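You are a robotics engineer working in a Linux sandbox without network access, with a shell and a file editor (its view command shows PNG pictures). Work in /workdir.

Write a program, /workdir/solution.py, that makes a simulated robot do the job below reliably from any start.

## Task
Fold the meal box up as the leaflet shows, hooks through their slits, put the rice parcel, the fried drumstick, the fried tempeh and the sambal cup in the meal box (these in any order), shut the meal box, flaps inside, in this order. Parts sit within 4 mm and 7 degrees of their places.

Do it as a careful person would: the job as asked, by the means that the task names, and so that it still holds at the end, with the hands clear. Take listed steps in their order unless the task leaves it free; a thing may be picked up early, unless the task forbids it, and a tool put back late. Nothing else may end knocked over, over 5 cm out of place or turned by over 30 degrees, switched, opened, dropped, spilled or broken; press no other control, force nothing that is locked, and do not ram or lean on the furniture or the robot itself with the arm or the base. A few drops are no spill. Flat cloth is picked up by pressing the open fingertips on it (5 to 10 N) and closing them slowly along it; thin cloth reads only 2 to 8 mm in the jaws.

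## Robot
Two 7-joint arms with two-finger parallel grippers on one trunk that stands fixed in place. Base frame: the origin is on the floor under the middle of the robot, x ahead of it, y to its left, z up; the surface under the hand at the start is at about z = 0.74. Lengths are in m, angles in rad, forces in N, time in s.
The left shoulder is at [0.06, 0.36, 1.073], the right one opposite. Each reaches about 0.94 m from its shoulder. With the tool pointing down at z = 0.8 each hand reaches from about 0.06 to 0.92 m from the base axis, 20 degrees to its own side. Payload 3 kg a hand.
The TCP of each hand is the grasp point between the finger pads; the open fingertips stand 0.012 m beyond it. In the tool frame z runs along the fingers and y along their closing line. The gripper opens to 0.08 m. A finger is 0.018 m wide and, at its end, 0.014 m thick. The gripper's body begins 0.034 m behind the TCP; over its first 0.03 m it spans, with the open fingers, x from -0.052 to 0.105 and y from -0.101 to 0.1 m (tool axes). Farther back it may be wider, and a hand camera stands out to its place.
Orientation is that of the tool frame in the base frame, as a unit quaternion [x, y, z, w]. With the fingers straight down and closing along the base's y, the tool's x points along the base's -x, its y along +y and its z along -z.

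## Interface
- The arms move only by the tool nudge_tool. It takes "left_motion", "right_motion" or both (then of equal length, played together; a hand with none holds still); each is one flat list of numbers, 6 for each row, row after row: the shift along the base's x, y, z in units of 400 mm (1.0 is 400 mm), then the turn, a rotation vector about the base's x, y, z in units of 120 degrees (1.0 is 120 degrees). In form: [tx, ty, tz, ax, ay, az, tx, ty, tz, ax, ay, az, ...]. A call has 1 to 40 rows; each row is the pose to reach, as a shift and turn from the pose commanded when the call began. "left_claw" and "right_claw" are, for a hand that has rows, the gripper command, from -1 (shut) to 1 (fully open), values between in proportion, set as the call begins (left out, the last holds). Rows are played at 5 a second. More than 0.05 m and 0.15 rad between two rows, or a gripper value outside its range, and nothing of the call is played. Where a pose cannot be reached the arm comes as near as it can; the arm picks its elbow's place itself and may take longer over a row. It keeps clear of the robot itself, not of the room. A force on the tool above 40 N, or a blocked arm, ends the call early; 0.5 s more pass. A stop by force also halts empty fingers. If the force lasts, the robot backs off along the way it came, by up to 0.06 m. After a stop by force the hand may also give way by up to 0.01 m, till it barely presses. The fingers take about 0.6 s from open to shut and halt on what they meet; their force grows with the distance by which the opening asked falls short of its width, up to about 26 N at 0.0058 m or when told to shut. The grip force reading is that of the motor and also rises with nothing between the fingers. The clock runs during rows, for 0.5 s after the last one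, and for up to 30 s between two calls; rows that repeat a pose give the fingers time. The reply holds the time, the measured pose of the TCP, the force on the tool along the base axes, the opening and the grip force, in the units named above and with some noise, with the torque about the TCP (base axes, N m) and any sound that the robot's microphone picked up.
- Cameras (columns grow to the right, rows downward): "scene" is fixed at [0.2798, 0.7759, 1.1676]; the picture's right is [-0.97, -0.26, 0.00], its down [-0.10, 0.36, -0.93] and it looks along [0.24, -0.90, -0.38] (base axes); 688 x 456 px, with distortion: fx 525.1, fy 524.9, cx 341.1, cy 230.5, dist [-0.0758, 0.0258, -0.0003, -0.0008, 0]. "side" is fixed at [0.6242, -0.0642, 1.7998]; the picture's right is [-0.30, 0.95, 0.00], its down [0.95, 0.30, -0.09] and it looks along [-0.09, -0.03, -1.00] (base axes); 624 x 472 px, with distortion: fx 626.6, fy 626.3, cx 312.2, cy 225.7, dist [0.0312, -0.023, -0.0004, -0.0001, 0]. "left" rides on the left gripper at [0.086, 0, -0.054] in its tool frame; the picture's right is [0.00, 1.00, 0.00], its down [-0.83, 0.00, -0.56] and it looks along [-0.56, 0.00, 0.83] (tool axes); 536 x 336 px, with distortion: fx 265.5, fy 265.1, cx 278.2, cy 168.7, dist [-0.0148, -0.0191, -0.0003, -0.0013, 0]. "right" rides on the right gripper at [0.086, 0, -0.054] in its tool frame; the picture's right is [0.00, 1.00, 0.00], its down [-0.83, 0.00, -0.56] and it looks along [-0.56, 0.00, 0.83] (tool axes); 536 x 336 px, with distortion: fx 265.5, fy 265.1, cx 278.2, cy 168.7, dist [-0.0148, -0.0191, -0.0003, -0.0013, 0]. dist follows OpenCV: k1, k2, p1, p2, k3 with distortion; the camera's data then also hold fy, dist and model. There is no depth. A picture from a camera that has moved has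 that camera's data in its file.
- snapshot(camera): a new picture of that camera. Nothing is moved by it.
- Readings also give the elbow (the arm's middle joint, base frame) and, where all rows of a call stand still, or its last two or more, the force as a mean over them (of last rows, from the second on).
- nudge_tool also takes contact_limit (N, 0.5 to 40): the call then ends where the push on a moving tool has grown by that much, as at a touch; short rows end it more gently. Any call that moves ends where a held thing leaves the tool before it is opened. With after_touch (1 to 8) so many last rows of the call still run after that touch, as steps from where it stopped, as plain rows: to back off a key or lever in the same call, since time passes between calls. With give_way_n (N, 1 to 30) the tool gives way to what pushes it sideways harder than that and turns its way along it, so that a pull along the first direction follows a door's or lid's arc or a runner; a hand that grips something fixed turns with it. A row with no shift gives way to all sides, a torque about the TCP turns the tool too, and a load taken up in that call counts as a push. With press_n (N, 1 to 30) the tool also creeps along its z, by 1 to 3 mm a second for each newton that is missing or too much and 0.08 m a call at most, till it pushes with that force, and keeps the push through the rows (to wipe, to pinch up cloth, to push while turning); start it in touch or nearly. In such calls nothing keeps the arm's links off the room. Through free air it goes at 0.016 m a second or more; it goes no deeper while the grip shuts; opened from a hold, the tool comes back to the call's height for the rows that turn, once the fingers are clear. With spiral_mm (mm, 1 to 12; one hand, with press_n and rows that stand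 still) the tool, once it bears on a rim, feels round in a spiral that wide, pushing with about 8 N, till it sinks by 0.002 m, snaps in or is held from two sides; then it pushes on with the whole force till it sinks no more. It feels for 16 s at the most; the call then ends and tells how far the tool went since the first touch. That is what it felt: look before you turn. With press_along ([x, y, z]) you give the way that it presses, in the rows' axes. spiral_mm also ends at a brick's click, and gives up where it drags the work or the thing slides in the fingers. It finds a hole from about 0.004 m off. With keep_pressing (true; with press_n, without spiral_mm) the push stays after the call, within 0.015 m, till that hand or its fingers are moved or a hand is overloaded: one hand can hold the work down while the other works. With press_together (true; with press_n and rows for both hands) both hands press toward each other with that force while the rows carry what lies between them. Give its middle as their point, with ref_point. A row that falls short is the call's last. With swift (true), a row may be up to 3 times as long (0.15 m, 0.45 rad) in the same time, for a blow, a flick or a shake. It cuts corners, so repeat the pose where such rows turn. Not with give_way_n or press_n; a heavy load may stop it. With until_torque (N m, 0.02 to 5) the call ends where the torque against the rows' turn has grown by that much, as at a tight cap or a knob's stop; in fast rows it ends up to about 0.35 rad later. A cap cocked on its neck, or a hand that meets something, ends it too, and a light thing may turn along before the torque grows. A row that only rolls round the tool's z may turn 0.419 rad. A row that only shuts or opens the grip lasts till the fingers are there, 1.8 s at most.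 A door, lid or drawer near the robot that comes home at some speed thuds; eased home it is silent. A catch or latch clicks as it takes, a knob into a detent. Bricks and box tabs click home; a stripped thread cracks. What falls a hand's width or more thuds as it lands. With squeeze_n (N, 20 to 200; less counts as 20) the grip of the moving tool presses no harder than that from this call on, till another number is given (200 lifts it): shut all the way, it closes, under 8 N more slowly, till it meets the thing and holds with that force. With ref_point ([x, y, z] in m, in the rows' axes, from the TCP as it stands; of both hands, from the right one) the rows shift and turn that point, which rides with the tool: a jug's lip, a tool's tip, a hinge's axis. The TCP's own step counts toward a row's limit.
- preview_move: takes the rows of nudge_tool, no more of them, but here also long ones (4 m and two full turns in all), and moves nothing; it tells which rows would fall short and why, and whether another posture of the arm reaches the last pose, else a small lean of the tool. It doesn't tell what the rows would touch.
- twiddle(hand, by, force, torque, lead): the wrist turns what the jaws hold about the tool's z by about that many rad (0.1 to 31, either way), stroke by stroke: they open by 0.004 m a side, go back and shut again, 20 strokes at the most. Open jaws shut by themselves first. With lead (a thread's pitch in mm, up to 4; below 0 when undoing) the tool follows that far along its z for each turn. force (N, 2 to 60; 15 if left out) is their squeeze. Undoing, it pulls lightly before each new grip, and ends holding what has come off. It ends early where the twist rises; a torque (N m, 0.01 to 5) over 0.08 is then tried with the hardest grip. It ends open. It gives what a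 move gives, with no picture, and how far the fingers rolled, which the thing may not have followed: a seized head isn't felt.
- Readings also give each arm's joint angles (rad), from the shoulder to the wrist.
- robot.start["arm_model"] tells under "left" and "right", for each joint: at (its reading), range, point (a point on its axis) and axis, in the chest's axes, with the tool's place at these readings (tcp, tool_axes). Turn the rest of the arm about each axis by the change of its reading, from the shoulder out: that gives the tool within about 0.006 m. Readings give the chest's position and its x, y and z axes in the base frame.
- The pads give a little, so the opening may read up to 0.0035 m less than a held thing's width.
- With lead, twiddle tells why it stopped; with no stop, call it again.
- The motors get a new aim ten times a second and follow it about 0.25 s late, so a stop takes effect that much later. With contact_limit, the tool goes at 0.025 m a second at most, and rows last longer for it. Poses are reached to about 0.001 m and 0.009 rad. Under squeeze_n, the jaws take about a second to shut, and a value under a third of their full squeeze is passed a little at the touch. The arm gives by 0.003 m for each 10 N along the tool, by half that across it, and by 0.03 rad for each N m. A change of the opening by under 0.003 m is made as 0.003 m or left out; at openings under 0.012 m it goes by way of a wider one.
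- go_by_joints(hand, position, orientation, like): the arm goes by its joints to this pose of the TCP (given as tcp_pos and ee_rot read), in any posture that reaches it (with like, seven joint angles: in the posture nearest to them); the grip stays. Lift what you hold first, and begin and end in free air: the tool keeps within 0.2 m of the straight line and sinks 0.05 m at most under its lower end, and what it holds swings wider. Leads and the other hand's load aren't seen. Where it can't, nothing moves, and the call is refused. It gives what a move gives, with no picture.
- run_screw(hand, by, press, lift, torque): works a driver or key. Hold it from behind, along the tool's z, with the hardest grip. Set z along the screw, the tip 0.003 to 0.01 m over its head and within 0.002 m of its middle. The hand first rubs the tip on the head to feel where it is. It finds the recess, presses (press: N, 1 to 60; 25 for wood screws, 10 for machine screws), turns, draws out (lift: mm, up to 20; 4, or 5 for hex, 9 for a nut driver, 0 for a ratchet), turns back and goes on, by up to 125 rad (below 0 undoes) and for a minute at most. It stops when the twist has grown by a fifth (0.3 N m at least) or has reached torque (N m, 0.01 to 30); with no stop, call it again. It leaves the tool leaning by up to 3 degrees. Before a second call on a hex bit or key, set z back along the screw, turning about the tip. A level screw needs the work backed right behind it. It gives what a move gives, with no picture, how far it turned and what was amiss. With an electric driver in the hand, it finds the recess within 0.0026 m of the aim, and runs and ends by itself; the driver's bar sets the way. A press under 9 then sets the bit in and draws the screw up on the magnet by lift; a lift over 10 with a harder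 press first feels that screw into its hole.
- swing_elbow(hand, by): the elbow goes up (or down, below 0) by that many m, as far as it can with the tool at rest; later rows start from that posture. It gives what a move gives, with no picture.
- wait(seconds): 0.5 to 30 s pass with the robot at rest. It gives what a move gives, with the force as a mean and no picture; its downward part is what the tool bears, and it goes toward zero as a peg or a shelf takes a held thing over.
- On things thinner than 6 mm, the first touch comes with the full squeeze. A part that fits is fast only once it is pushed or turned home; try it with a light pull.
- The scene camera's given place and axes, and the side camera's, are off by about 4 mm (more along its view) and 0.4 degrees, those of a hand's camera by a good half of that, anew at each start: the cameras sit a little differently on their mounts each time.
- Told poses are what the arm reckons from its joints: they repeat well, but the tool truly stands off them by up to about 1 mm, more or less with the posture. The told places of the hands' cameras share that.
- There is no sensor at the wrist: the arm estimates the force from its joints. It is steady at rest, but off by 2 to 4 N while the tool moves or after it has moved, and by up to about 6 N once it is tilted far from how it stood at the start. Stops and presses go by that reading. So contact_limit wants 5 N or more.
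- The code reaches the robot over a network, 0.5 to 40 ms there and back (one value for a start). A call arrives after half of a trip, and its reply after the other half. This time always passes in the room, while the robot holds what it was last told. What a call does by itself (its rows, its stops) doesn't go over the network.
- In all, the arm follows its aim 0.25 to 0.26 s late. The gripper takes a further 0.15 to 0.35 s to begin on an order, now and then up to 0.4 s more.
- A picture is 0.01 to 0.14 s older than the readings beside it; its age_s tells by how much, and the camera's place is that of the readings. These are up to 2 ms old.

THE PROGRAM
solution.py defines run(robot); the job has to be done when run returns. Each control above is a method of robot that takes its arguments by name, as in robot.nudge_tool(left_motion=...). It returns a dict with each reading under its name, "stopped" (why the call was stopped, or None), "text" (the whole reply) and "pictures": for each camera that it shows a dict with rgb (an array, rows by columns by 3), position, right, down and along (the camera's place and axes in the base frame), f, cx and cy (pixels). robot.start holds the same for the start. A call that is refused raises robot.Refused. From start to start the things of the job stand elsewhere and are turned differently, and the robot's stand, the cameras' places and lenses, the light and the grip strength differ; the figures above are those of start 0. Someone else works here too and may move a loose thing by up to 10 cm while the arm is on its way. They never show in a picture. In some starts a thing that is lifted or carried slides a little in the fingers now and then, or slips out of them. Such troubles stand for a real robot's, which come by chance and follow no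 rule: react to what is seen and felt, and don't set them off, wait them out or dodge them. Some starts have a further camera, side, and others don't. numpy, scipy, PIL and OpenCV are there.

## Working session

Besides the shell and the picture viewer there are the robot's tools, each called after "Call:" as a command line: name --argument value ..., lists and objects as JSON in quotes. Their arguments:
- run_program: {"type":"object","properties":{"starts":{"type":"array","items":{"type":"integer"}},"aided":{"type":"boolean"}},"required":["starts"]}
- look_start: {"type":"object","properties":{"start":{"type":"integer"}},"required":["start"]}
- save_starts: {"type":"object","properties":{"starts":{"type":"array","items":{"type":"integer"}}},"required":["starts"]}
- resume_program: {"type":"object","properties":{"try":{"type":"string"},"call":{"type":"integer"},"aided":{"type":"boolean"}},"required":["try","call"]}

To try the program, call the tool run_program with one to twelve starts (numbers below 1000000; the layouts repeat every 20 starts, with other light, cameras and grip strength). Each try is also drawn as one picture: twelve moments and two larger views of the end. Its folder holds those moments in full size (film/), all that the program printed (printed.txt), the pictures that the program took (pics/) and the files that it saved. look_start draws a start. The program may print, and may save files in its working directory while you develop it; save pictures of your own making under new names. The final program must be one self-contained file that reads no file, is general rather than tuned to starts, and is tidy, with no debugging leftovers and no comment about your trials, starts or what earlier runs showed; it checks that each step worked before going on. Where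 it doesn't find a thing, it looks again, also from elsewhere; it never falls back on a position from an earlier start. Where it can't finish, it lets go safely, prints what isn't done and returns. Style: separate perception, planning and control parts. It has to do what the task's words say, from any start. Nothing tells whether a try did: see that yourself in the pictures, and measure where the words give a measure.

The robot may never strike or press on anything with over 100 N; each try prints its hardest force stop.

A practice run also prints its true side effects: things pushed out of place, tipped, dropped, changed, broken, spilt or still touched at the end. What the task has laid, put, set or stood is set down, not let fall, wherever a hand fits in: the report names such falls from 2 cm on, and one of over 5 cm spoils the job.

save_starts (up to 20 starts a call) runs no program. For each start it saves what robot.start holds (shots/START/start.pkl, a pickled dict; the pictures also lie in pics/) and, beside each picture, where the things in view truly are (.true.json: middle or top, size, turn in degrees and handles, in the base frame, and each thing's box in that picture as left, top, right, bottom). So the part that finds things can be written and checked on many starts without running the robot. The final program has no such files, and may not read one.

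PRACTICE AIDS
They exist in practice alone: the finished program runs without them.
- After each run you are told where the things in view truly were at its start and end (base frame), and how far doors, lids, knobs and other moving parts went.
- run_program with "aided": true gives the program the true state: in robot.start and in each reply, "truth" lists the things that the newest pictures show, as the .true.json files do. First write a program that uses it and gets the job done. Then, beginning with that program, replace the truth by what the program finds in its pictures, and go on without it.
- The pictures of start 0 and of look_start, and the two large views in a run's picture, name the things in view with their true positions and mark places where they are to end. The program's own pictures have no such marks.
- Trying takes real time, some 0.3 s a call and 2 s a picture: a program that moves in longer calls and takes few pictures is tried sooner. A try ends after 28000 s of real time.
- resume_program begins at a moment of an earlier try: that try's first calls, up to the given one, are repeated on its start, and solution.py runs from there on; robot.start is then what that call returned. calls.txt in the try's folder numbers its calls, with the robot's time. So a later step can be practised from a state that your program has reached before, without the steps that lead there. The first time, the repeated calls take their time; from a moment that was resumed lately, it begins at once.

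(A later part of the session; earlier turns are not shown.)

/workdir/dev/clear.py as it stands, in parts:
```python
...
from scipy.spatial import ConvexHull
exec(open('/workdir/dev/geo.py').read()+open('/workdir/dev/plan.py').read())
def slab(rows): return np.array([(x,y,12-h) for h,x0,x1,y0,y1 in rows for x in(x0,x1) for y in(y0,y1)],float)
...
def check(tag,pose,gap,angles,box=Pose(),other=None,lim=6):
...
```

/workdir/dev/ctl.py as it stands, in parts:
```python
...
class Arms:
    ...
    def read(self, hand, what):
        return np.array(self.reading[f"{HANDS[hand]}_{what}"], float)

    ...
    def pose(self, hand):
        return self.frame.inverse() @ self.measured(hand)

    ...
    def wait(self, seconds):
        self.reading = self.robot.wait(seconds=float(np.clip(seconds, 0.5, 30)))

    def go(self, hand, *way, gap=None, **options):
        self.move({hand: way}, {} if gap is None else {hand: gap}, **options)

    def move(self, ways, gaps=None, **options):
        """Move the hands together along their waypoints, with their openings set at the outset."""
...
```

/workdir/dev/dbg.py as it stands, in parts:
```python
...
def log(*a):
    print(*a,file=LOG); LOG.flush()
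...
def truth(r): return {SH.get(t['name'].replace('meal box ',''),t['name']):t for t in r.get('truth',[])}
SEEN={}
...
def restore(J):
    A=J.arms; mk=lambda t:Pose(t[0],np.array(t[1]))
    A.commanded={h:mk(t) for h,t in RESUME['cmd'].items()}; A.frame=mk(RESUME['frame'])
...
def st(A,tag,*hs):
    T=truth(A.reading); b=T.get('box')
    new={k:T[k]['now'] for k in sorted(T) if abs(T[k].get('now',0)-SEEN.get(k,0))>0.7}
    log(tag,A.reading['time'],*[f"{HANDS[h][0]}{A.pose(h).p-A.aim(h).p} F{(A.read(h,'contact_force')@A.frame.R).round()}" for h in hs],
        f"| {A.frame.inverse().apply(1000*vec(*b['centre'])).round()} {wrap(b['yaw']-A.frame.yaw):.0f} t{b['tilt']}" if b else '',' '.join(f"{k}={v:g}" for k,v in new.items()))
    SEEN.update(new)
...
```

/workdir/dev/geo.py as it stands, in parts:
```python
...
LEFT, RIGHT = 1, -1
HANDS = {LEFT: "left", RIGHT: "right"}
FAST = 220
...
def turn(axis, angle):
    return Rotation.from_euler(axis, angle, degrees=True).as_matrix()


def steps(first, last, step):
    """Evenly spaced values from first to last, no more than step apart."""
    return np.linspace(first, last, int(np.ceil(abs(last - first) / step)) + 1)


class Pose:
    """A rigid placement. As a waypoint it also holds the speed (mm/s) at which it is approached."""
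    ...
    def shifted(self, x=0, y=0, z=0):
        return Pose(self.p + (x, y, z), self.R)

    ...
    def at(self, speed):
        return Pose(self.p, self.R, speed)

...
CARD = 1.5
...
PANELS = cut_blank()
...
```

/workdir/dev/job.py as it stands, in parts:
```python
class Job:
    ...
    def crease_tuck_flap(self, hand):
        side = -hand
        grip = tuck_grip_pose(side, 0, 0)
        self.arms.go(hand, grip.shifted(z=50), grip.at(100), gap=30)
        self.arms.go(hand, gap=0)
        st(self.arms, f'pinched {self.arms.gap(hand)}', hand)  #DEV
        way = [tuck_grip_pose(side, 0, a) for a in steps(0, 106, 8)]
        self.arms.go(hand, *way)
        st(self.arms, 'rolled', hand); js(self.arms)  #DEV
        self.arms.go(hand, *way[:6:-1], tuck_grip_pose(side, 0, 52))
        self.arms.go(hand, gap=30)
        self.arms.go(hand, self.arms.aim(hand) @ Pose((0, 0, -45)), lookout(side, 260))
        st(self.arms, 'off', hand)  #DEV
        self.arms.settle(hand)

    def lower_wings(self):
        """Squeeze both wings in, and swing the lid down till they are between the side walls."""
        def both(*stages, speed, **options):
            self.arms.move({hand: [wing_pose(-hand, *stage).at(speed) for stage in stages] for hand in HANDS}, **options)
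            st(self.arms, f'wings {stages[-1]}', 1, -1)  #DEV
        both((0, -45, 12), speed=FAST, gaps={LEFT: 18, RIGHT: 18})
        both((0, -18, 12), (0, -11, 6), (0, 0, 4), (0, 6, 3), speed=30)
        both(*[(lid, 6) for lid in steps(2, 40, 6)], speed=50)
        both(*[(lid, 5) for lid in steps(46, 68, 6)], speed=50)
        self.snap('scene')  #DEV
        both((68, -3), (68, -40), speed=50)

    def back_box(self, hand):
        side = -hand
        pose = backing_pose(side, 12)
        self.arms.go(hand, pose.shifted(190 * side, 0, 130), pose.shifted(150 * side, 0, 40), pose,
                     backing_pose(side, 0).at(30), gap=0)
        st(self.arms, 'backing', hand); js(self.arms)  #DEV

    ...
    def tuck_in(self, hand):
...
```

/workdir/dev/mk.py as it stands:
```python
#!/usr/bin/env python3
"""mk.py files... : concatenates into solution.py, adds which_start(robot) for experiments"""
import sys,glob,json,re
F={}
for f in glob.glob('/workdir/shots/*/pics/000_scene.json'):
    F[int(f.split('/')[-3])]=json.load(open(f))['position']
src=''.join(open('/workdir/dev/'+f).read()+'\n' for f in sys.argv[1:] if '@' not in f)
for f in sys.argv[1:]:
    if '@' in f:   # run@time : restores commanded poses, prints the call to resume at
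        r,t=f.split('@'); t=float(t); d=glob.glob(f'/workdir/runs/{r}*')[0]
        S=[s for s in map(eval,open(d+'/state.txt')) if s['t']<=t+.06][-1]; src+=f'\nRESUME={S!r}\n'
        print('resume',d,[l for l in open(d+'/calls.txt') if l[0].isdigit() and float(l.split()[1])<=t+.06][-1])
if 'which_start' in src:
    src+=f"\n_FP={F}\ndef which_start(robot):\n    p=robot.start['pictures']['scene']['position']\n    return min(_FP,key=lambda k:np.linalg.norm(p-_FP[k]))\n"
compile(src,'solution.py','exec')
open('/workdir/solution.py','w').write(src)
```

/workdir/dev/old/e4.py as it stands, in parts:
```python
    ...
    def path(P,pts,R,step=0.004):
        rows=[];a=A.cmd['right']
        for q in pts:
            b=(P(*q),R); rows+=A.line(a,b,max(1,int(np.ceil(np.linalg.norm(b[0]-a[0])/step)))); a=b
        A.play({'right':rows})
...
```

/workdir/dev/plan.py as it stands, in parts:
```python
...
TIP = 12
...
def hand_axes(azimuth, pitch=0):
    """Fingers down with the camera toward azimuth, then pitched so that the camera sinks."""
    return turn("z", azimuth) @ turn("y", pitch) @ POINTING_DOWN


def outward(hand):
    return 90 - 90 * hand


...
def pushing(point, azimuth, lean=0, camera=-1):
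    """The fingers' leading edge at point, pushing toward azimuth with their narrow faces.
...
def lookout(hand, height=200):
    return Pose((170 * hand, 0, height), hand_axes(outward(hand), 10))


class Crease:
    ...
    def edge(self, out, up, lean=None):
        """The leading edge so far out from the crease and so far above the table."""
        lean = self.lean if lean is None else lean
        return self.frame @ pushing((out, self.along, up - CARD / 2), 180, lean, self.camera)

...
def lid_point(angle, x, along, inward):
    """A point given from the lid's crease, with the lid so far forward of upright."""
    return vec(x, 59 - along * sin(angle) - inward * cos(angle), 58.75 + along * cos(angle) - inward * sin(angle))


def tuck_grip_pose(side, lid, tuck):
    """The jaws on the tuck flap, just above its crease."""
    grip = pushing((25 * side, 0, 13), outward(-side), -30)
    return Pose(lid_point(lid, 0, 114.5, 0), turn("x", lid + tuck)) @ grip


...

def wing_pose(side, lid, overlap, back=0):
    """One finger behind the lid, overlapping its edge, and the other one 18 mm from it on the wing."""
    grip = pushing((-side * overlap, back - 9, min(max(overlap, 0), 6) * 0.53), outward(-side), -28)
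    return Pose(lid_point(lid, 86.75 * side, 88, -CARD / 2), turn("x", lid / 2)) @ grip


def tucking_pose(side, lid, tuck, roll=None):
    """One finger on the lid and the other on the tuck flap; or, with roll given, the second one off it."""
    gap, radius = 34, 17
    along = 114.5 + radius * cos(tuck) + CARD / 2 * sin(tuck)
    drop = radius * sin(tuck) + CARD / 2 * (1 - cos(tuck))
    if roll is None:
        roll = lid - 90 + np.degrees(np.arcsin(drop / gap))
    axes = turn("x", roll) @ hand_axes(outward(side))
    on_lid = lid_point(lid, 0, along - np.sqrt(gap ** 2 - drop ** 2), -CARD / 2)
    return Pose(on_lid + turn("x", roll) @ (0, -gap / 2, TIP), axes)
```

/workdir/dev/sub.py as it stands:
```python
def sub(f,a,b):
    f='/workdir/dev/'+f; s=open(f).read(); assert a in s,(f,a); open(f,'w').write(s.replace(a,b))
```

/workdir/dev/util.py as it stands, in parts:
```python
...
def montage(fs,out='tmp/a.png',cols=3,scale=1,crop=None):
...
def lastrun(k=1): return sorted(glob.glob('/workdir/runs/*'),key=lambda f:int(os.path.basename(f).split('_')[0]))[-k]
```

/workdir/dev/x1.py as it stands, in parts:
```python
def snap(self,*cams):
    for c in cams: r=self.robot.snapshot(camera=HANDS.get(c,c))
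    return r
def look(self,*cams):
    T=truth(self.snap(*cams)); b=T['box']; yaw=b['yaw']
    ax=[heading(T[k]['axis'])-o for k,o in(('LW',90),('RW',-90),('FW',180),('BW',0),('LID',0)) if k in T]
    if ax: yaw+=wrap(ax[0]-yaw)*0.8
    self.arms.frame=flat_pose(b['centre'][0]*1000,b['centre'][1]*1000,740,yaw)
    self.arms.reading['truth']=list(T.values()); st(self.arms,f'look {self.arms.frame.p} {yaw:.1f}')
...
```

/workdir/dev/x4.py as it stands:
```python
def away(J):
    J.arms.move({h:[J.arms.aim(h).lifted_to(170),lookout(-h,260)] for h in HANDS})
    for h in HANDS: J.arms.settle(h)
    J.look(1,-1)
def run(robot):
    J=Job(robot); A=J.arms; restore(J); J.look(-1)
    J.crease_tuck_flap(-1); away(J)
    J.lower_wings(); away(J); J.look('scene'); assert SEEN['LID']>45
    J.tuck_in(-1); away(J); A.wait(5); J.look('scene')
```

Call:
resume_program --try "025_start0" --call 245 --aided true

```text
start 0: the program crashed; ended at 437 s after 5 calls; force stops 0; side effects: meal box flap is still touched; picture: runs/028_start0/film.png
truly, at the start (base frame, m): meal box middle [0.578, -0.067, 0.741], turned 86.0 degrees; rice parcel middle [0.559, -0.395, 0.76], turned 132.0 degrees; meal box inside top [0.578, -0.067, 0.741], turned 86.0 degrees; fried drumstick middle [0.51, 0.307, 0.759], turned 94.0 degrees; fried tempeh middle [0.601, 0.321, 0.753], turned 80.0 degrees; sambal cup middle [0.626, -0.327, 0.757], turned 136.0 degrees; yellow tray middle [0.536, 0.32, 0.746], turned 86.0 degrees; meal box back left hook middle [0.493, -0.196, 0.741], turned to 0.0 degrees (shut 90.0, open 0.0); meal box back right hook middle [0.511, 0.073, 0.741], turned to 0.0 degrees (shut 90.0, open 0.0); meal box back left corner tab middle [0.486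, -0.169, 0.741], turned to 0.0 degrees (shut 90.0, open 0.0); meal box left lid wing middle [0.399, -0.15, 0.741], turned to 0.0 degrees (shut 90.0, open 0.0); meal box back right corner tab middle [0.5, 0.048, 0.741], turned to 0.0 degrees (shut 90.0, open 0.0); meal box left wall middle [0.57, -0.184, 0.741], turned to 0.0 degrees (shut 90.0, open 0.0); meal box right wall middle [0.586, 0.05, 0.741], turned to 0.0 degrees (shut 90.0, open 0.0); meal box right lid wing middle [0.412, 0.04, 0.741], turned to 0.0 degrees (shut 90.0, open 0.0); pink tray middle [0.587, -0.366, 0.746], turned 136.0 degrees
truly, at the end (base frame, m): meal box middle [0.53, 0.005, 0.742], turned -89.0 degrees; rice parcel middle [0.547, -0.042, 0.758], turned 99.0 degrees; meal box inside top [0.53, 0.005, 0.742], turned -89.0 degrees; fried drumstick middle [0.523, 0.062, 0.757], turned -83.0 degrees; fried tempeh middle [0.503, 0.017, 0.751], turned 180.0 degrees; sambal cup middle [0.382, -0.053, 0.753], turned 89.0 degrees; meal box tuck flap middle [0.562, 0.006, 0.921], turned to 51.5 degrees (shut 90.0, open 0.0); meal box lid middle [0.581, 0.006, 0.857], turned to 7.4 degrees (shut 90.0, open 0.0); meal box right lid wing middle [0.578, -0.088, 0.856], turned to 33.3 degrees (shut 90.0, open 0.0); meal box left lid wing middle [0.574, 0.1, 0.856], turned to 33.2 degrees (shut 90.0, open 0.0); meal box back wall middle [0.588, 0.006, 0.771], turned to 89.1 degrees (shut 90.0, open 0.0); meal box right wall middle [0.531, -0.083, 0.771], turned to 89.6 degrees (shut 90.0, open 0.0); meal box back right corner tab middle [0.572, -0.085, 0.77], turned to 88.2 degrees (shut 90.0, open 0.0); meal box front right corner tab middle [0.491, -0.086, 0.769], turned to 90.1 degrees (shut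 90.0, open 0.0); meal box front wall middle [0.471, 0.004, 0.769], turned to 88.7 degrees (shut 90.0, open 0.0); meal box left wall middle [0.528, 0.093, 0.77], turned to 91.2 degrees (shut 90.0, open 0.0)
truly, parts that move: meal box back left hook turns from 90 (shut) to 0 (open) degrees: 0 at the start, 0 to 0 on the way, 0 at the end; meal box back right hook turns from 90 (shut) to 0 (open) degrees: 0 at the start, 0 to 0 on the way, 0 at the end; meal box back left corner tab turns from 90 (shut) to 0 (open) degrees: 0 at the start, 0 to 88 on the way, 88 at the end; meal box left lid wing turns from 90 (shut) to 0 (open) degrees: 0 at the start, 0 to 33.2 on the way, 33.2 at the end; meal box back right corner tab turns from 90 (shut) to 0 (open) degrees: 0 at the start, 0 to 88.2 on the way, 88.2 at the end; meal box left wall turns from 90 (shut) to 0 (open) degrees: 0 at the start, 0 to 91.2 on the way, 91.2 at the end; meal box right wall turns from 90 (shut) to 0 (open) degrees: 0 at the start, 0 to 89.6 on the way, 89.6 at the end; meal box right lid wing turns from 90 (shut) to 0 (open) degrees: 0 at the start, 0 to 33.3 on the way, 33.3 at the end
Traceback (most recent call last):
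  File "solution.py", line 702, in run
    J.crease_tuck_flap(-1); away(J)
    ~~~~~~~~~~~~~~~~~~^^^^
  File "solution.py", line 603, in crease_tuck_flap
    self.arms.go(hand, *way)
    ~~~~~~~~~~~~^^^^^^^^^^^^
  File "solution.py", line 340, in go
    self.move({hand: way}, {} if gap is None else {hand: gap}, **options)
    ~~~~~~~~~^^^^^^^^^^^^^^^^^^^^^^^^^^^^^^^^^^^^^^^^^^^^^^^^^^^^^^^^^^^^
  File "solution.py", line 350, in move
    self.play({hand: path[first:first + 40] for hand, path in paths.items()}, gaps, options)
    ~~~~~~~~~^^^^^^^^^^^^^^^^^^^^^^^^^^^^^^^^^^^^^^^^^^^^^^^^^^^^^^^^^^^^^^^^^^^^^^^^^^^^^^^
  File "solution.py", line 377, in play
    raise Setback("an arm fell short of its pose")
<run_path>.Setback: an arm fell short of its pose
```

```bash
cd /workdir && dev/L 1
```

```text
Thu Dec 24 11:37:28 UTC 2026
== /workdir/runs/028_start0
look [513.   6. 740.] -89.3 430.1 | [0. 0. 1.] 0 t0 BRT=88.2 BW=89.1 FRT=90.2 FW=88.8 LID=-0.9 LWG=33.2 RW=89.6 RWG=33.3
pinched 1.2 433.1 r[-0.3  0.6  0.9] F[-1. -3. -1.] | [0. 0. 1.] 0 t0 BLT=88 LID=0.6
   !! right hand out of reach, approached as far as the arm can: row 18 (row 18: joint 5, 7 at its end (1 is at the shoulder); short by 0.003 m and 0.087 ra
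SHORT [(-1, array([ 38.8,  40.8, 168. ]), array([ 39.4,  43.8, 184.3]), [1.785, 0.611, -1.15, 2.306, 2.855, 0.583, -3.641])]
```

```bash
cd /workdir && python3 - <<'E'
exec(open('dev/sub.py').read())
sub('plan.py','''    grip = pushing((25 * side, 0, 13), outward(-side), -30)
''','''    grip = Pose((20 * side, 0, TIP + 5), hand_axes(outward(side)))
''')
sub('job.py','steps(0, 106, 8)','steps(0, 90, 8)')
sub('job.py','*way[:6:-1], tuck_grip_pose(side, 0, 52)','*way[:5:-1], tuck_grip_pose(side, 0, 40)')
E
python3 dev/mk.py geo.py dbg.py plan.py ctl.py job.py x1.py x4.py 025@428.2
```

```text
resume /workdir/runs/025_start0 245 428.2 s snapshot
```

Call:
resume_program --try "025_start0" --call 245 --aided true

```text
start 0: the program crashed; ended at 455 s after 21 calls; force stops 0; side effects: none; picture: runs/029_start0/film.png
truly, at the start (base frame, m): meal box middle [0.578, -0.067, 0.741], turned 86.0 degrees; rice parcel middle [0.559, -0.395, 0.76], turned 132.0 degrees; meal box inside top [0.578, -0.067, 0.741], turned 86.0 degrees; fried drumstick middle [0.51, 0.307, 0.759], turned 94.0 degrees; fried tempeh middle [0.601, 0.321, 0.753], turned 80.0 degrees; sambal cup middle [0.626, -0.327, 0.757], turned 136.0 degrees; yellow tray middle [0.536, 0.32, 0.746], turned 86.0 degrees; meal box back left hook middle [0.493, -0.196, 0.741], turned to 0.0 degrees (shut 90.0, open 0.0); meal box back right hook middle [0.511, 0.073, 0.741], turned to 0.0 degrees (shut 90.0, open 0.0); meal box back left corner tab middle [0.486, -0.169, 0.741], turned to 0.0 degrees (shut 90.0, open 0.0); meal box left lid wing middle [0.399, -0.15, 0.741], turned to 0.0 degrees (shut 90.0, open 0.0); meal box back right corner tab middle [0.5, 0.048, 0.741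], turned to 0.0 degrees (shut 90.0, open 0.0); meal box left wall middle [0.57, -0.184, 0.741], turned to 0.0 degrees (shut 90.0, open 0.0); meal box right wall middle [0.586, 0.05, 0.741], turned to 0.0 degrees (shut 90.0, open 0.0); meal box right lid wing middle [0.412, 0.04, 0.741], turned to 0.0 degrees (shut 90.0, open 0.0); pink tray middle [0.587, -0.366, 0.746], turned 136.0 degrees
truly, at the end (base frame, m): meal box middle [0.493, -0.001, 0.741], turned -93.0 degrees; rice parcel middle [0.502, -0.05, 0.757], turned 93.0 degrees; meal box inside top [0.493, -0.001, 0.741], turned -93.0 degrees; fried drumstick middle [0.491, 0.057, 0.756], turned -87.0 degrees; fried tempeh middle [0.466, 0.013, 0.75], turned 175.0 degrees; sambal cup middle [0.382, -0.053, 0.753], turned 89.0 degrees; meal box right lid wing middle [0.515, -0.092, 0.846], turned to 68.2 degrees (shut 90.0, open 0.0); meal box left lid wing middle [0.527, 0.089, 0.847], turned to 52.8 degrees (shut 90.0, open 0.0); meal box tuck flap middle [0.493, -0.001, 0.909], turned to 34.5 degrees (shut 90.0, open 0.0); meal box lid middle [0.528, -0.003, 0.85], turned to 25.9 degrees (shut 90.0, open 0.0); meal box back right corner tab middle [0.528, -0.094, 0.768], turned to 88.1 degrees (shut 90.0, open 0.0); meal box right wall middle [0.488, -0.089, 0.77], turned to 89.6 degrees (shut 90.0, open 0.0); meal box left wall middle [0.498, 0.086, 0.77], turned to 91.2 degrees (shut 90.0, open 0.0); meal box back left corner tab middle [0.539, 0.087, 0.768], turned to 88.0 degrees (shut 90.0, open 0.0); meal box front left corner tab middle [0.458, 0.092, 0.768], turned to 88.0 degrees (shut 90.0, open 0.0); meal box front right corner tab middle [0.448, -0.089, 0.768], turned to 90.1 degrees (shut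 90.0, open 0.0)
truly, parts that move: meal box back left hook turns from 90 (shut) to 0 (open) degrees: 0 at the start, 0 to 88.4 on the way, 88.4 at the end; meal box back right hook turns from 90 (shut) to 0 (open) degrees: 0 at the start, 0 to 0 on the way, 0 at the end; meal box back left corner tab turns from 90 (shut) to 0 (open) degrees: 0 at the start, 0 to 88 on the way, 88 at the end; meal box left lid wing turns from 90 (shut) to 0 (open) degrees: 0 at the start, 0 to 101.4 on the way, 52.8 at the end; meal box back right corner tab turns from 90 (shut) to 0 (open) degrees: 0 at the start, 0 to 88.2 on the way, 88.1 at the end; meal box left wall turns from 90 (shut) to 0 (open) degrees: 0 at the start, 0 to 91.2 on the way, 91.2 at the end; meal box right wall turns from 90 (shut) to 0 (open) degrees: 0 at the start, 0 to 89.6 on the way, 89.6 at the end; meal box right lid wing turns from 90 (shut) to 0 (open) degrees: 0 at the start, 0 to 124.9 on the way, 68.2 at the end
Traceback (most recent call last):
  File "solution.py", line 703, in run
    J.lower_wings(); away(J); J.look('scene'); assert SEEN['LID']>45
                                                      ^^^^^^^^^^^^^^
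AssertionError
```

```bash
cd /workdir && dev/L 1
```

```text
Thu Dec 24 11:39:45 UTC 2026
== /workdir/runs/029_start0
look [513.   6. 740.] -89.3 430.1 | [0. 0. 1.] 0 t0 BRT=88.2 BW=89.1 FRT=90.2 FW=88.8 LID=-0.9 LWG=33.2 RW=89.6 RWG=33.3
pinched 1.2 433.3 r[-0.5 -0.2  0.2] F[-0. -0. -1.] | [0. 0. 1.] 0 t0 BLT=88 LID=1.1 LW=91.2
rolled 436.4 r[-0.  -0.1  0.4] F[ 6. -3.  2.] | [ 0. 21.  2.] -1 t1 LID=9.3 TF=79.8
[([0.201, -0.176, -0.194, 2.466, 0.183, 0.86, -1.691], [0.0871, 0.3709, 1.3979]), ([1.326, 0.503, -0.492, 2.292, -2.18, 1.145, 1.391], [0.15, -0.1601, 1.315])]
off 441.8 r[0.1 0.2 0.3] F[-1. -1. -1.] | [ 1. 12.  1.] -1 t0 LID=1.1 TF=34.5
look [525.   5. 740.] -90.0 443.3 | [0. 0. 1.] 0 t0 FLT=88
wings (0, -45, 12) 444.6 l[-0.4 -0.5  0.4] F[-2.  0. -0.] r[-0.6  0.3  0.1] F[ 0. -1. -1.] | [0. 0. 1.] 0 t0 BLH=88.4
wings (0, 6, 3) 447.4 l[-0.8 -0.2 -0.4] F[-3. -0. -3.] r[-0.1  0.3  0.6] F[ 2. -2. -2.] | [1. 1. 1.] 0 t0 LID=-0.2 LWG=101.4 RWG=113.9
wings (np.float64(40.0), 6) 449.6 l[-0.6  0.2  0.6] F[-2.  2. -0.] r[-0.2  0.7  0.9] F[ 2. -2. -0.] | [  4. -26.   1.] 0 t0 LID=25 LWG=93.3 RWG=120.9
wings (np.float64(68.0), 5) 451.4 l[-0.3  0.1 -0.2] F[-2.  0. -1.] r[0.5 0.  0.8] F[ 4. -3.  2.] | [  6. -31.   1.] -3 t0 LID=54.1 LWG=67.8 RWG=124.9
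wings (68, -40) 452.9 l[-0.2 -0.4 -0.2] F[ 2. -0. -1.] r[-0.2  0.2  0.7] F[ 2. -2. -2.] | [  6. -32.   1.] -3 t0 LID=25.9 LWG=52.8 RWG=68.2
look [493.  -1. 740.] -93.3 455.4 | [0. 0. 1.] 0 t0 
look [493.  -1. 740.] -93.3 455.4 | [0. 0. 1.] 0 t0 
```

```bash
cd /workdir; python3 - <<'E'
exec(open('dev/sub.py').read())
s=open('dev/plan.py').read(); a=s.index('def wing_pose'); b=s.index('def tucking_pose')
s=s[:a]+'''def lid_push_pose(side, lid, along, x=0):
    """The shut fingers on the outside of the lid."""
    return Pose(lid_point(lid, x, along, -CARD / 2) + (0, 14, TIP), hand_axes(outward(side)))


def wing_pose(side, lid, overlap, depth, slant):
    """The front one of the fingers, 22 mm apart, on a wing, so far under the lid and inside its edge.

    At a slant of 46 degrees to the lid the other finger lies on the lid and can drive it.
    """
    corner = Pose(lid_point(lid, (86.75 - overlap) * side, 84, depth), turn("x", lid - slant))
    return corner @ pushing((0, 11, 0), outward(-side), -22)


'''+s[b:]
open('dev/plan.py','w').write(s)
s=open('dev/job.py').read(); a=s.index('        both((0, -45, 12)'); b=s.index('    def back_box')
s=s[:a]+'''        both((lid, -45, 6, 0), speed=FAST, gaps={LEFT: 22, RIGHT: 22})
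        both((lid, -18, 6, 0), (lid, -11, 12, 0), (lid, 0, 14, 0), (lid, 5.5, 13, 0), speed=30)
        both(*[(lid + (38 - lid) * t, 5.5, 13, 46 * t) for t in steps(0, 1, 0.17)], speed=50)
        both(*[(angle, 5.5, 13, 46) for angle in steps(44, 56, 6)], speed=40)
        both(*[(angle, 5.5, 13, 46) for angle in steps(56, 68, 6)], speed=40)
        self.snap('scene')  #DEV
        both((68, -3, 13, 46), (68, -40, 13, 46), speed=50)

    def bend_lid(self, hand):
        way = [lid_push_pose(-hand, lid, 106).at(70) for lid in steps(-6, 66, 7)]
        self.arms.go(hand, way[0].shifted(z=65), *way, gap=0)
        st(self.arms, 'lid bent', hand)  #DEV
        self.arms.go(hand, *[pose.at(150) for pose in way[:3:-1]], way[4].shifted(z=65), lookout(-hand, 260))

'''+s[b:]
s=s.replace('def lower_wings(self):','def lower_wings(self, lid):')
open('dev/job.py','w').write(s)
sub('x4.py',"J.crease_tuck_flap(-1); away(J)","J.bend_lid(-1); J.look(1,-1); J.look('scene')")
sub('x4.py',"J.lower_wings()","J.lower_wings(SEEN['LID']-1)")
E
python3 dev/mk.py geo.py dbg.py plan.py ctl.py job.py x1.py x4.py 029@443.3
cat > tmp/c2.py <<'E'
exec(open('/workdir/dev/clear.py').read())
def ang(l,w,t):
    a={n:90 for n in PANELS}; a['wall',1]=89; a['lid']=l+1; a['tuck']=t; a['wing',1]=a['wing',-1]=w; return a
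for l in(0,66): check(f'push{l}',lid_push_pose(1,l,106),0,ang(l,34,35))
for w,*a in((34,29,-18,6,0),(60,29,-11,12,0),(90,29,0,14,0),(113,29,5.5,13,0),(113,38,5.5,13,46),(113,68,5.5,13,46)): check(f'wing{a}',wing_pose(1,*a),22,ang(a[0],w,35))
E
python3 tmp/c2.py
```

```text
resume /workdir/runs/029_start0 256 443.3 s snapshot

push0 tip1-lid -1.0; tip1-tuck -1.0; fin1-tuck 2.8
push66 tip1-lid -0.1; tip-1-lid 4.4
wing[29, -18, 6, 0] tip1-('wing', 1) -0.3
wing[29, -11, 12, 0] tip1-('wing', 1) -0.1
wing[29, 0, 14, 0] tip1-('wing', 1) -0.1; fin1-('wing', 1) 3.9
wing[29, 5.5, 13, 0] tip1-('wing', 1) -0.1; fin1-('wing', 1) 3.1
wing[38, 5.5, 13, 46] tip1-lid 1.0; tip1-('wing', 1) -0.1; fin1-lid -0.1; fin1-('wing', 1) -0.1; tip-1-lid -0.0; tip-1-('wing', 1) -0.1
wing[68, 5.5, 13, 46] tip1-lid 1.0; tip1-('wing', 1) -0.1; fin1-lid -0.1; fin1-('wing', 1) -0.1; tip-1-lid -0.0; tip-1-('wing', 1) -0.1
```

```bash
cd /workdir && sed -i 's/pushing((0, 11, 0), outward(-side), -22)/pushing((0, 11, 0), outward(-side), -24)/' dev/plan.py && python3 dev/mk.py geo.py dbg.py plan.py ctl.py job.py x1.py x4.py 029@443.3
```

```text
resume /workdir/runs/029_start0 256 443.3 s snapshot
```

Call:
resume_program --try "029_start0" --call 256 --aided true

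```text
start 0: the program crashed; ended at 468 s after 18 calls; force stops 0; side effects: none; picture: runs/030_start0/film.png
truly, at the start (base frame, m): meal box middle [0.578, -0.067, 0.741], turned 86.0 degrees; rice parcel middle [0.559, -0.395, 0.76], turned 132.0 degrees; meal box inside top [0.578, -0.067, 0.741], turned 86.0 degrees; fried drumstick middle [0.51, 0.307, 0.759], turned 94.0 degrees; fried tempeh middle [0.601, 0.321, 0.753], turned 80.0 degrees; sambal cup middle [0.626, -0.327, 0.757], turned 136.0 degrees; yellow tray middle [0.536, 0.32, 0.746], turned 86.0 degrees; meal box back left hook middle [0.493, -0.196, 0.741], turned to 0.0 degrees (shut 90.0, open 0.0); meal box back right hook middle [0.511, 0.073, 0.741], turned to 0.0 degrees (shut 90.0, open 0.0); meal box back left corner tab middle [0.486, -0.169, 0.741], turned to 0.0 degrees (shut 90.0, open 0.0); meal box left lid wing middle [0.399, -0.15, 0.741], turned to 0.0 degrees (shut 90.0, open 0.0); meal box back right corner tab middle [0.5, 0.048, 0.741], turned to 0.0 degrees (shut 90.0, open 0.0); meal box left wall middle [0.57, -0.184, 0.741], turned to 0.0 degrees (shut 90.0, open 0.0); meal box right wall middle [0.586, 0.05, 0.741], turned to 0.0 degrees (shut 90.0, open 0.0); meal box right lid wing middle [0.412, 0.04, 0.741], turned to 0.0 degrees (shut 90.0, open 0.0); pink tray middle [0.587, -0.366, 0.746], turned 136.0 degrees
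truly, at the end (base frame, m): meal box middle [0.516, 0.005, 0.741], turned -90.0 degrees; rice parcel middle [0.533, -0.042, 0.757], turned 99.0 degrees; meal box inside top [0.516, 0.005, 0.741], turned -90.0 degrees; fried drumstick middle [0.51, 0.062, 0.756], turned -84.0 degrees; fried tempeh middle [0.488, 0.017, 0.75], turned 179.0 degrees; sambal cup middle [0.382, -0.053, 0.753], turned 89.0 degrees; meal box right lid wing middle [0.539, -0.088, 0.842], turned to 42.1 degrees (shut 90.0, open 0.0); meal box left lid wing middle [0.537, 0.099, 0.842], turned to 40.2 degrees (shut 90.0, open 0.0); meal box tuck flap middle [0.5, 0.005, 0.899], turned to 34.5 degrees (shut 90.0, open 0.0); meal box lid middle [0.543, 0.005, 0.846], turned to 34.0 degrees (shut 90.0, open 0.0); meal box right wall middle [0.516, -0.083, 0.77], turned to 89.6 degrees (shut 90.0, open 0.0); meal box left wall middle [0.515, 0.093, 0.77], turned to 91.2 degrees (shut 90.0, open 0.0); meal box back right corner tab middle [0.556, -0.085, 0.768], turned to 88.1 degrees (shut 90.0, open 0.0); meal box back left corner tab middle [0.555, 0.096, 0.768], turned to 87.9 degrees (shut 90.0, open 0.0); meal box front left corner tab middle [0.475, 0.096, 0.768], turned to 87.9 degrees (shut 90.0, open 0.0); meal box front right corner tab middle [0.476, -0.085, 0.768], turned to 90.0 degrees (shut 90.0, open 0.0)
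truly, parts that move: meal box back left hook turns from 90 (shut) to 0 (open) degrees: 0 at the start, 0 to 88.4 on the way, 88.4 at the end; meal box back right hook turns from 90 (shut) to 0 (open) degrees: 0 at the start, 0 to 0 on the way, 0 at the end; meal box back left corner tab turns from 90 (shut) to 0 (open) degrees: 0 at the start, 0 to 88 on the way, 87.9 at the end; meal box left lid wing turns from 90 (shut) to 0 (open) degrees: 0 at the start, 0 to 45.4 on the way, 40.2 at the end; meal box back right corner tab turns from 90 (shut) to 0 (open) degrees: 0 at the start, 0 to 88.2 on the way, 88.1 at the end; meal box left wall turns from 90 (shut) to 0 (open) degrees: 0 at the start, 0 to 91.2 on the way, 91.2 at the end; meal box right wall turns from 90 (shut) to 0 (open) degrees: 0 at the start, 0 to 89.6 on the way, 89.6 at the end; meal box right lid wing turns from 90 (shut) to 0 (open) degrees: 0 at the start, 0 to 45.6 on the way, 42.1 at the end
Traceback (most recent call last):
  File "solution.py", line 718, in run
    J.lower_wings(SEEN['LID']-1); away(J); J.look('scene'); assert SEEN['LID']>45
                                                                   ^^^^^^^^^^^^^^
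AssertionError
```

```bash
cd /workdir && dev/L 1
```

```text
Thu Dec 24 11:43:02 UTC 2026
== /workdir/runs/030_start0
look [525.   5. 740.] -90.0 444.4 | [0. 0. 1.] 0 t0 BLT=88 BRT=88.2 FLT=88 FRT=90.1 LID=1.1 LW=91.2 LWG=33.2 RW=89.6 RWG=33.3 TF=34.5
lid bent 449.1 r[-0.4  0.   0.2] F[0. 1. 0.] | [-0. -5.  1.] 0 t0 BW=89.1 FW=88.7 LID=65.2
look [520.   5. 740.] -89.5 452.4 | [0. 0. 1.] -0 t0 LID=32.5
look [520.   5. 740.] -89.5 452.4 | [0. 0. 1.] -0 t0 
wings (31.5, -45, 6, 0) 455.5 l[ 0.1 -0.3 -0.1] F[-1.  0. -0.] r[0.4 0.4 0.4] F[ 1. -1.  0.] | [0. 0. 1.] -0 t0 BLH=88.4
wings (31.5, 5.5, 13, 0) 458.7 l[ 0.3 -0.1 -0.2] F[-1.  1. -1.] r[-0.6 -0.2  0.2] F[ 3. -2. -1.] | [0. 0. 1.] 1 t0 LID=27.9 LWG=45.4 RWG=45.6
wings (np.float64(38.0), 5.5, 13, np.float64(46.0)) 461.3 l[ 0.1 -0.3 -0.3] F[-0.  0. -1.] r[-0.2 -0.   0.7] F[ 1. -2. -0.] | [ 1. -3.  1.] 1 t0 LID=37.2 LWG=16.9 RWG=20.4
wings (np.float64(56.0), 5.5, 13, 46) 463.2 l[-0.2  0.1  0.5] F[ 1. -0.  1.] r[-0.2 -0.   0.2] F[-1. -2. -0.] | [-0. -4.  1.] 1 t0 LID=54.7 LWG=19.2
wings (np.float64(68.0), 5.5, 13, 46) 464.7 l[-0.6  0.8  0.1] F[-1.  1.  1.] r[-0.6  0.4  0.1] F[ 1. -3. -1.] | [-0. -4.  1.] -0 t0 LID=66.9
wings (68, -40, 13, 46) 466.2 l[-0.2 -0.1 -0.4] F[ 1. -0. -0.] r[-0.6  0.2  0. ] F[ 3. -2. -3.] | [-0. -4.  1.] -0 t0 LID=34 LWG=40.2 RWG=42.1
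look [516.   5. 740.] -89.5 468.1 | [0. 0. 1.] -0 t0 
look [516.   5. 740.] -89.5 468.1 | [0. 0. 1.] -0 t0 
```

```bash
cd /workdir && cat > dev/x5.py <<'E'
def run(robot):
    J=Job(robot); A=J.arms; restore(J); J.snap('scene')
    def both(*stages,speed=30):
        A.move({hand: [wing_pose(-hand, *stage).at(speed) for stage in stages] for hand in HANDS})
        T=truth(A.reading); log(stages[-1],[(k,T[k]['now']) for k in('LID','LWG','RWG') if k in T])
    for o,n in((-22,6),(-20,6),(-18,6),(-16,7.7),(-14,9.4),(-11,12),(-8,12.5),(-4,13.3),(0,14)):
        both((31.5,o,n,0))
        if o in(-18,-14): J.snap(1,-1,'scene')
E
python3 dev/mk.py geo.py dbg.py plan.py ctl.py job.py x1.py x5.py 030@455.5
```

```text
resume /workdir/runs/030_start0 264 455.5 s nudge_tool
```

Call:
resume_program --try "030_start0" --call 264 --aided true

```text
start 0: the program ran to its end; ended at 465 s after 17 calls; force stops 0; side effects: meal box left wing is still touched; meal box right wing is still touched; picture: runs/031_start0/film.png
truly, at the start (base frame, m): meal box middle [0.578, -0.067, 0.741], turned 86.0 degrees; rice parcel middle [0.559, -0.395, 0.76], turned 132.0 degrees; meal box inside top [0.578, -0.067, 0.741], turned 86.0 degrees; fried drumstick middle [0.51, 0.307, 0.759], turned 94.0 degrees; fried tempeh middle [0.601, 0.321, 0.753], turned 80.0 degrees; sambal cup middle [0.626, -0.327, 0.757], turned 136.0 degrees; yellow tray middle [0.536, 0.32, 0.746], turned 86.0 degrees; meal box back left hook middle [0.493, -0.196, 0.741], turned to 0.0 degrees (shut 90.0, open 0.0); meal box back right hook middle [0.511, 0.073, 0.741], turned to 0.0 degrees (shut 90.0, open 0.0); meal box back left corner tab middle [0.486, -0.169, 0.741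], turned to 0.0 degrees (shut 90.0, open 0.0); meal box left lid wing middle [0.399, -0.15, 0.741], turned to 0.0 degrees (shut 90.0, open 0.0); meal box back right corner tab middle [0.5, 0.048, 0.741], turned to 0.0 degrees (shut 90.0, open 0.0); meal box left wall middle [0.57, -0.184, 0.741], turned to 0.0 degrees (shut 90.0, open 0.0); meal box right wall middle [0.586, 0.05, 0.741], turned to 0.0 degrees (shut 90.0, open 0.0); meal box right lid wing middle [0.412, 0.04, 0.741], turned to 0.0 degrees (shut 90.0, open 0.0); pink tray middle [0.587, -0.366, 0.746], turned 136.0 degrees
truly, at the end (base frame, m): meal box middle [0.52, 0.005, 0.741], turned -90.0 degrees; rice parcel middle [0.537, -0.042, 0.757], turned 99.0 degrees; meal box inside top [0.52, 0.005, 0.741], turned -90.0 degrees; fried drumstick middle [0.514, 0.063, 0.756], turned -83.0 degrees; fried tempeh middle [0.492, 0.017, 0.75], turned 179.0 degrees; sambal cup middle [0.382, -0.053, 0.753], turned 89.0 degrees; meal box right lid wing middle [0.543, -0.081, 0.843], turned to 88.7 degrees (shut 90.0, open 0.0); meal box left lid wing middle [0.542, 0.092, 0.843], turned to 88.0 degrees (shut 90.0, open 0.0); meal box tuck flap middle [0.51, 0.005, 0.904], turned to 34.5 degrees (shut 90.0, open 0.0); meal box lid middle [0.551, 0.006, 0.848], turned to 30.5 degrees (shut 90.0, open 0.0); meal box right wall middle [0.521, -0.083, 0.77], turned to 89.6 degrees (shut 90.0, open 0.0); meal box left wall middle [0.519, 0.093, 0.77], turned to 91.2 degrees (shut 90.0, open 0.0); meal box back left corner tab middle [0.559, 0.096, 0.768], turned to 88.0 degrees (shut 90.0, open 0.0); meal box back right corner tab middle [0.561, -0.085, 0.768], turned to 88.1 degrees (shut 90.0, open 0.0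); meal box back right hook middle [0.539, -0.081, 0.759], turned to 87.8 degrees (shut 90.0, open 0.0); meal box back left hook middle [0.537, 0.092, 0.759], turned to 88.4 degrees (shut 90.0, open 0.0)
truly, parts that move: meal box back left hook turns from 90 (shut) to 0 (open) degrees: 0 at the start, 0 to 88.4 on the way, 88.4 at the end; meal box back right hook turns from 90 (shut) to 0 (open) degrees: 0 at the start, 0 to 87.8 on the way, 87.8 at the end; meal box back left corner tab turns from 90 (shut) to 0 (open) degrees: 0 at the start, 0 to 88 on the way, 88 at the end; meal box left lid wing turns from 90 (shut) to 0 (open) degrees: 0 at the start, 0 to 88 on the way, 88 at the end; meal box back right corner tab turns from 90 (shut) to 0 (open) degrees: 0 at the start, 0 to 88.2 on the way, 88.1 at the end; meal box left wall turns from 90 (shut) to 0 (open) degrees: 0 at the start, 0 to 91.2 on the way, 91.2 at the end; meal box right wall turns from 90 (shut) to 0 (open) degrees: 0 at the start, 0 to 89.6 on the way, 89.6 at the end; meal box right lid wing turns from 90 (shut) to 0 (open) degrees: 0 at the start, 0 to 88.7 on the way, 88.7 at the end
```

```bash
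cd /workdir && dev/L 1; python3 -c "
import sys;sys.path.insert(0,'dev')
from util import *
fs=sorted(glob.glob(lastrun()+'/pics/*.png'))
fs=[f for f in fs if 'scene' not in f]
montage(fs,cols=2,scale=2.5,crop=(130,130,430,336))"
```

```text
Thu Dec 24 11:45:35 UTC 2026
== /workdir/runs/031_start0
(31.5, -22, 6, 0) [('LID', 32.5), ('LWG', 33.2), ('RWG', 33.3)]
(31.5, -20, 6, 0) [('LID', 32.5), ('LWG', 33.2), ('RWG', 33.3)]
(31.5, -18, 6, 0) [('LID', 32.5), ('LWG', 33.2), ('RWG', 33.3)]
(31.5, -16, 7.7, 0) [('LID', 32.3), ('LWG', 33.4), ('RWG', 35.1)]
(31.5, -14, 9.4, 0) [('LID', 31.0), ('LWG', 43.5), ('RWG', 47.6)]
(31.5, -11, 12, 0) [('LID', 31.4), ('LWG', 53.6), ('RWG', 57.5)]
(31.5, -8, 12.5, 0) [('LID', 30.7), ('LWG', 63.9), ('RWG', 66.4)]
(31.5, -4, 13.3, 0) [('LID', 30.9), ('LWG', 77.1), ('RWG', 78.1)]
(31.5, 0, 14, 0) [('LID', 30.5), ('LWG', 88.0), ('RWG', 88.7)]
```

View /workdir/tmp/a.png

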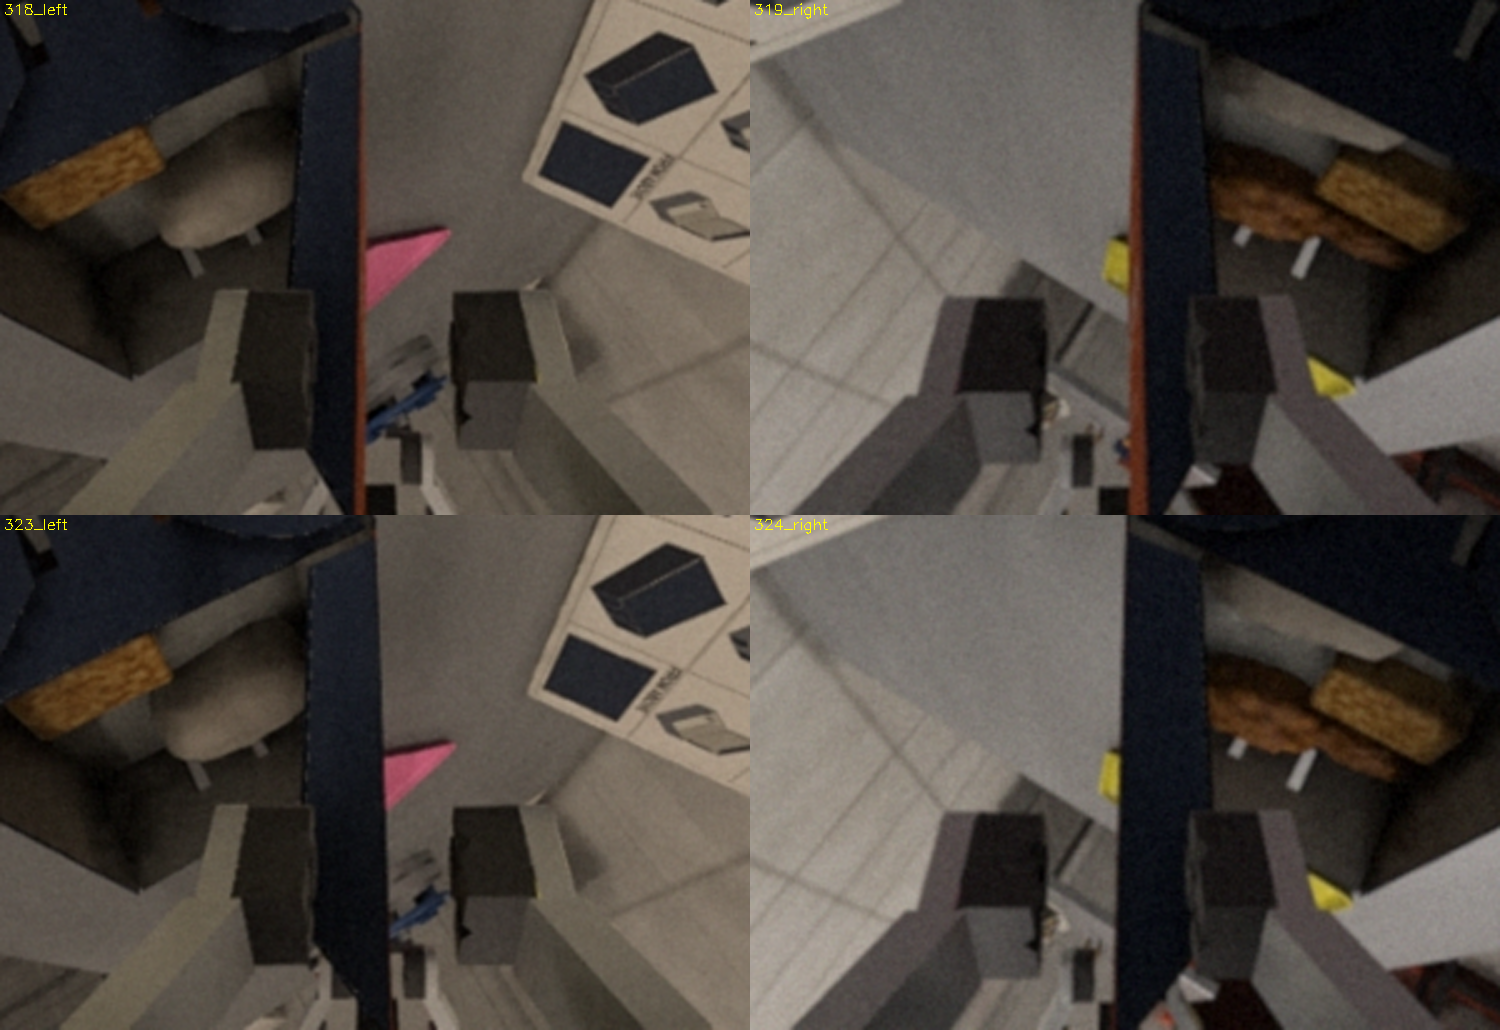

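```bash
cd /workdir && python3 - <<'E'
exec(open('dev/sub.py').read())
sub('job.py',"both((lid, -18, 6, 0), (lid, -11, 12, 0), (lid, 0, 14, 0), (lid, 5.5, 13, 0), speed=30)","both((lid, -16, 3.5, 0), (lid, -11, 9.5, 0), (lid, -4, 13, 0), (lid, 5.5, 13, 0), speed=20)")
sub('job.py',"both((lid, -45, 6, 0), speed=FAST","both((lid, -45, 3.5, 0), (lid, -25, 3.5, 0), speed=FAST")
s=open('dev/x4.py').read(); s=s[:s.index('def run')]+'''def run(robot):
    J=Job(robot); A=J.arms; restore(J); J.snap('scene')
    J.lower_wings(31.5); away(J); J.look('scene'); assert SEEN['LID']>45
    J.tuck_in(-1); away(J); A.wait(5); J.look('scene')
'''
open('dev/x4.py','w').write(s)
E
python3 dev/mk.py geo.py dbg.py plan.py ctl.py job.py x1.py x4.py 030@455.5
```

```text
resume /workdir/runs/030_start0 264 455.5 s nudge_tool
```

Call:
resume_program --try "030_start0" --call 264 --aided true

```text
start 0: the program crashed; ended at 470 s after 10 calls; force stops 0; side effects: none; picture: runs/032_start0/film.png
truly, at the start (base frame, m): meal box middle [0.578, -0.067, 0.741], turned 86.0 degrees; rice parcel middle [0.559, -0.395, 0.76], turned 132.0 degrees; meal box inside top [0.578, -0.067, 0.741], turned 86.0 degrees; fried drumstick middle [0.51, 0.307, 0.759], turned 94.0 degrees; fried tempeh middle [0.601, 0.321, 0.753], turned 80.0 degrees; sambal cup middle [0.626, -0.327, 0.757], turned 136.0 degrees; yellow tray middle [0.536, 0.32, 0.746], turned 86.0 degrees; meal box back left hook middle [0.493, -0.196, 0.741], turned to 0.0 degrees (shut 90.0, open 0.0); meal box back right hook middle [0.511, 0.073, 0.741], turned to 0.0 degrees (shut 90.0, open 0.0); meal box back left corner tab middle [0.486, -0.169, 0.741], turned to 0.0 degrees (shut 90.0, open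 0.0); meal box left lid wing middle [0.399, -0.15, 0.741], turned to 0.0 degrees (shut 90.0, open 0.0); meal box back right corner tab middle [0.5, 0.048, 0.741], turned to 0.0 degrees (shut 90.0, open 0.0); meal box left wall middle [0.57, -0.184, 0.741], turned to 0.0 degrees (shut 90.0, open 0.0); meal box right wall middle [0.586, 0.05, 0.741], turned to 0.0 degrees (shut 90.0, open 0.0); meal box right lid wing middle [0.412, 0.04, 0.741], turned to 0.0 degrees (shut 90.0, open 0.0); pink tray middle [0.587, -0.366, 0.746], turned 136.0 degrees
truly, at the end (base frame, m): meal box middle [0.514, 0.062, 0.741], turned -89.0 degrees; rice parcel middle [0.531, 0.013, 0.757], turned 99.0 degrees; fried drumstick middle [0.508, 0.117, 0.756], turned -83.0 degrees; fried tempeh middle [0.486, 0.072, 0.75], turned 179.0 degrees; sambal cup middle [0.382, -0.053, 0.753], turned 89.0 degrees; meal box left lid wing middle [0.535, 0.156, 0.842], turned to 37.2 degrees (shut 90.0, open 0.0); meal box tuck flap middle [0.497, 0.062, 0.898], turned to 34.0 degrees (shut 90.0, open 0.0); meal box lid middle [0.541, 0.063, 0.846], turned to 35.2 degrees (shut 90.0, open 0.0); meal box right lid wing middle [0.538, -0.031, 0.842], turned to 40.4 degrees (shut 90.0, open 0.0); meal box left wall middle [0.512, 0.15, 0.77], turned to 91.2 degrees (shut 90.0, open 0.0); meal box front left corner tab middle [0.472, 0.152, 0.768], turned to 87.9 degrees (shut 90.0, open 0.0); meal box back left corner tab middle [0.552, 0.154, 0.768], turned to 87.9 degrees (shut 90.0, open 0.0); meal box back left hook middle [0.531, 0.149, 0.76], turned to 88.4 degrees (shut 90.0, open 0.0); meal box front wall middle [0.455, 0.061, 0.769], turned to 88.6 degrees (shut 90.0, open 0.0); meal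 box back wall middle [0.573, 0.063, 0.769], turned to 88.7 degrees (shut 90.0, open 0.0); meal box right wall middle [0.515, -0.026, 0.77], turned to 89.6 degrees (shut 90.0, open 0.0)
truly, parts that move: meal box back left hook turns from 90 (shut) to 0 (open) degrees: 0 at the start, 0 to 88.4 on the way, 88.4 at the end; meal box back right hook turns from 90 (shut) to 0 (open) degrees: 0 at the start, 0 to 0 on the way, 0 at the end; meal box back left corner tab turns from 90 (shut) to 0 (open) degrees: 0 at the start, 0 to 88 on the way, 87.9 at the end; meal box left lid wing turns from 90 (shut) to 0 (open) degrees: 0 at the start, 0 to 45.4 on the way, 37.2 at the end; meal box back right corner tab turns from 90 (shut) to 0 (open) degrees: 0 at the start, 0 to 88.2 on the way, 88.1 at the end; meal box left wall turns from 90 (shut) to 0 (open) degrees: 0 at the start, 0 to 91.2 on the way, 91.2 at the end; meal box right wall turns from 90 (shut) to 0 (open) degrees: 0 at the start, 0 to 89.6 on the way, 89.6 at the end; meal box right lid wing turns from 90 (shut) to 0 (open) degrees: 0 at the start, 0 to 84.2 on the way, 40.4 at the end
Traceback (most recent call last):
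  File "solution.py", line 717, in run
    J.lower_wings(31.5); away(J); J.look('scene'); assert SEEN['LID']>45
                         ~~~~^^^
  File "solution.py", line 712, in away
    J.arms.move({h:[J.arms.aim(h).lifted_to(170),lookout(-h,260)] for h in HANDS})
    ~~~~~~~~~~~^^^^^^^^^^^^^^^^^^^^^^^^^^^^^^^^^^^^^^^^^^^^^^^^^^^^^^^^^^^^^^^^^^^
  File "solution.py", line 358, in move
    self.play({hand: path[first:first + 40] for hand, path in paths.items()}, gaps, options)
    ~~~~~~~~~^^^^^^^^^^^^^^^^^^^^^^^^^^^^^^^^^^^^^^^^^^^^^^^^^^^^^^^^^^^^^^^^^^^^^^^^^^^^^^^
  File "solution.py", line 378, in play
    raise Setback(f"a move was stopped: {self.reading['stopped']}")
<run_path>.Setback: a move was stopped: stopped in row 2 (left hand): the held thing left the tool; the commanded pose is now the measured one
```

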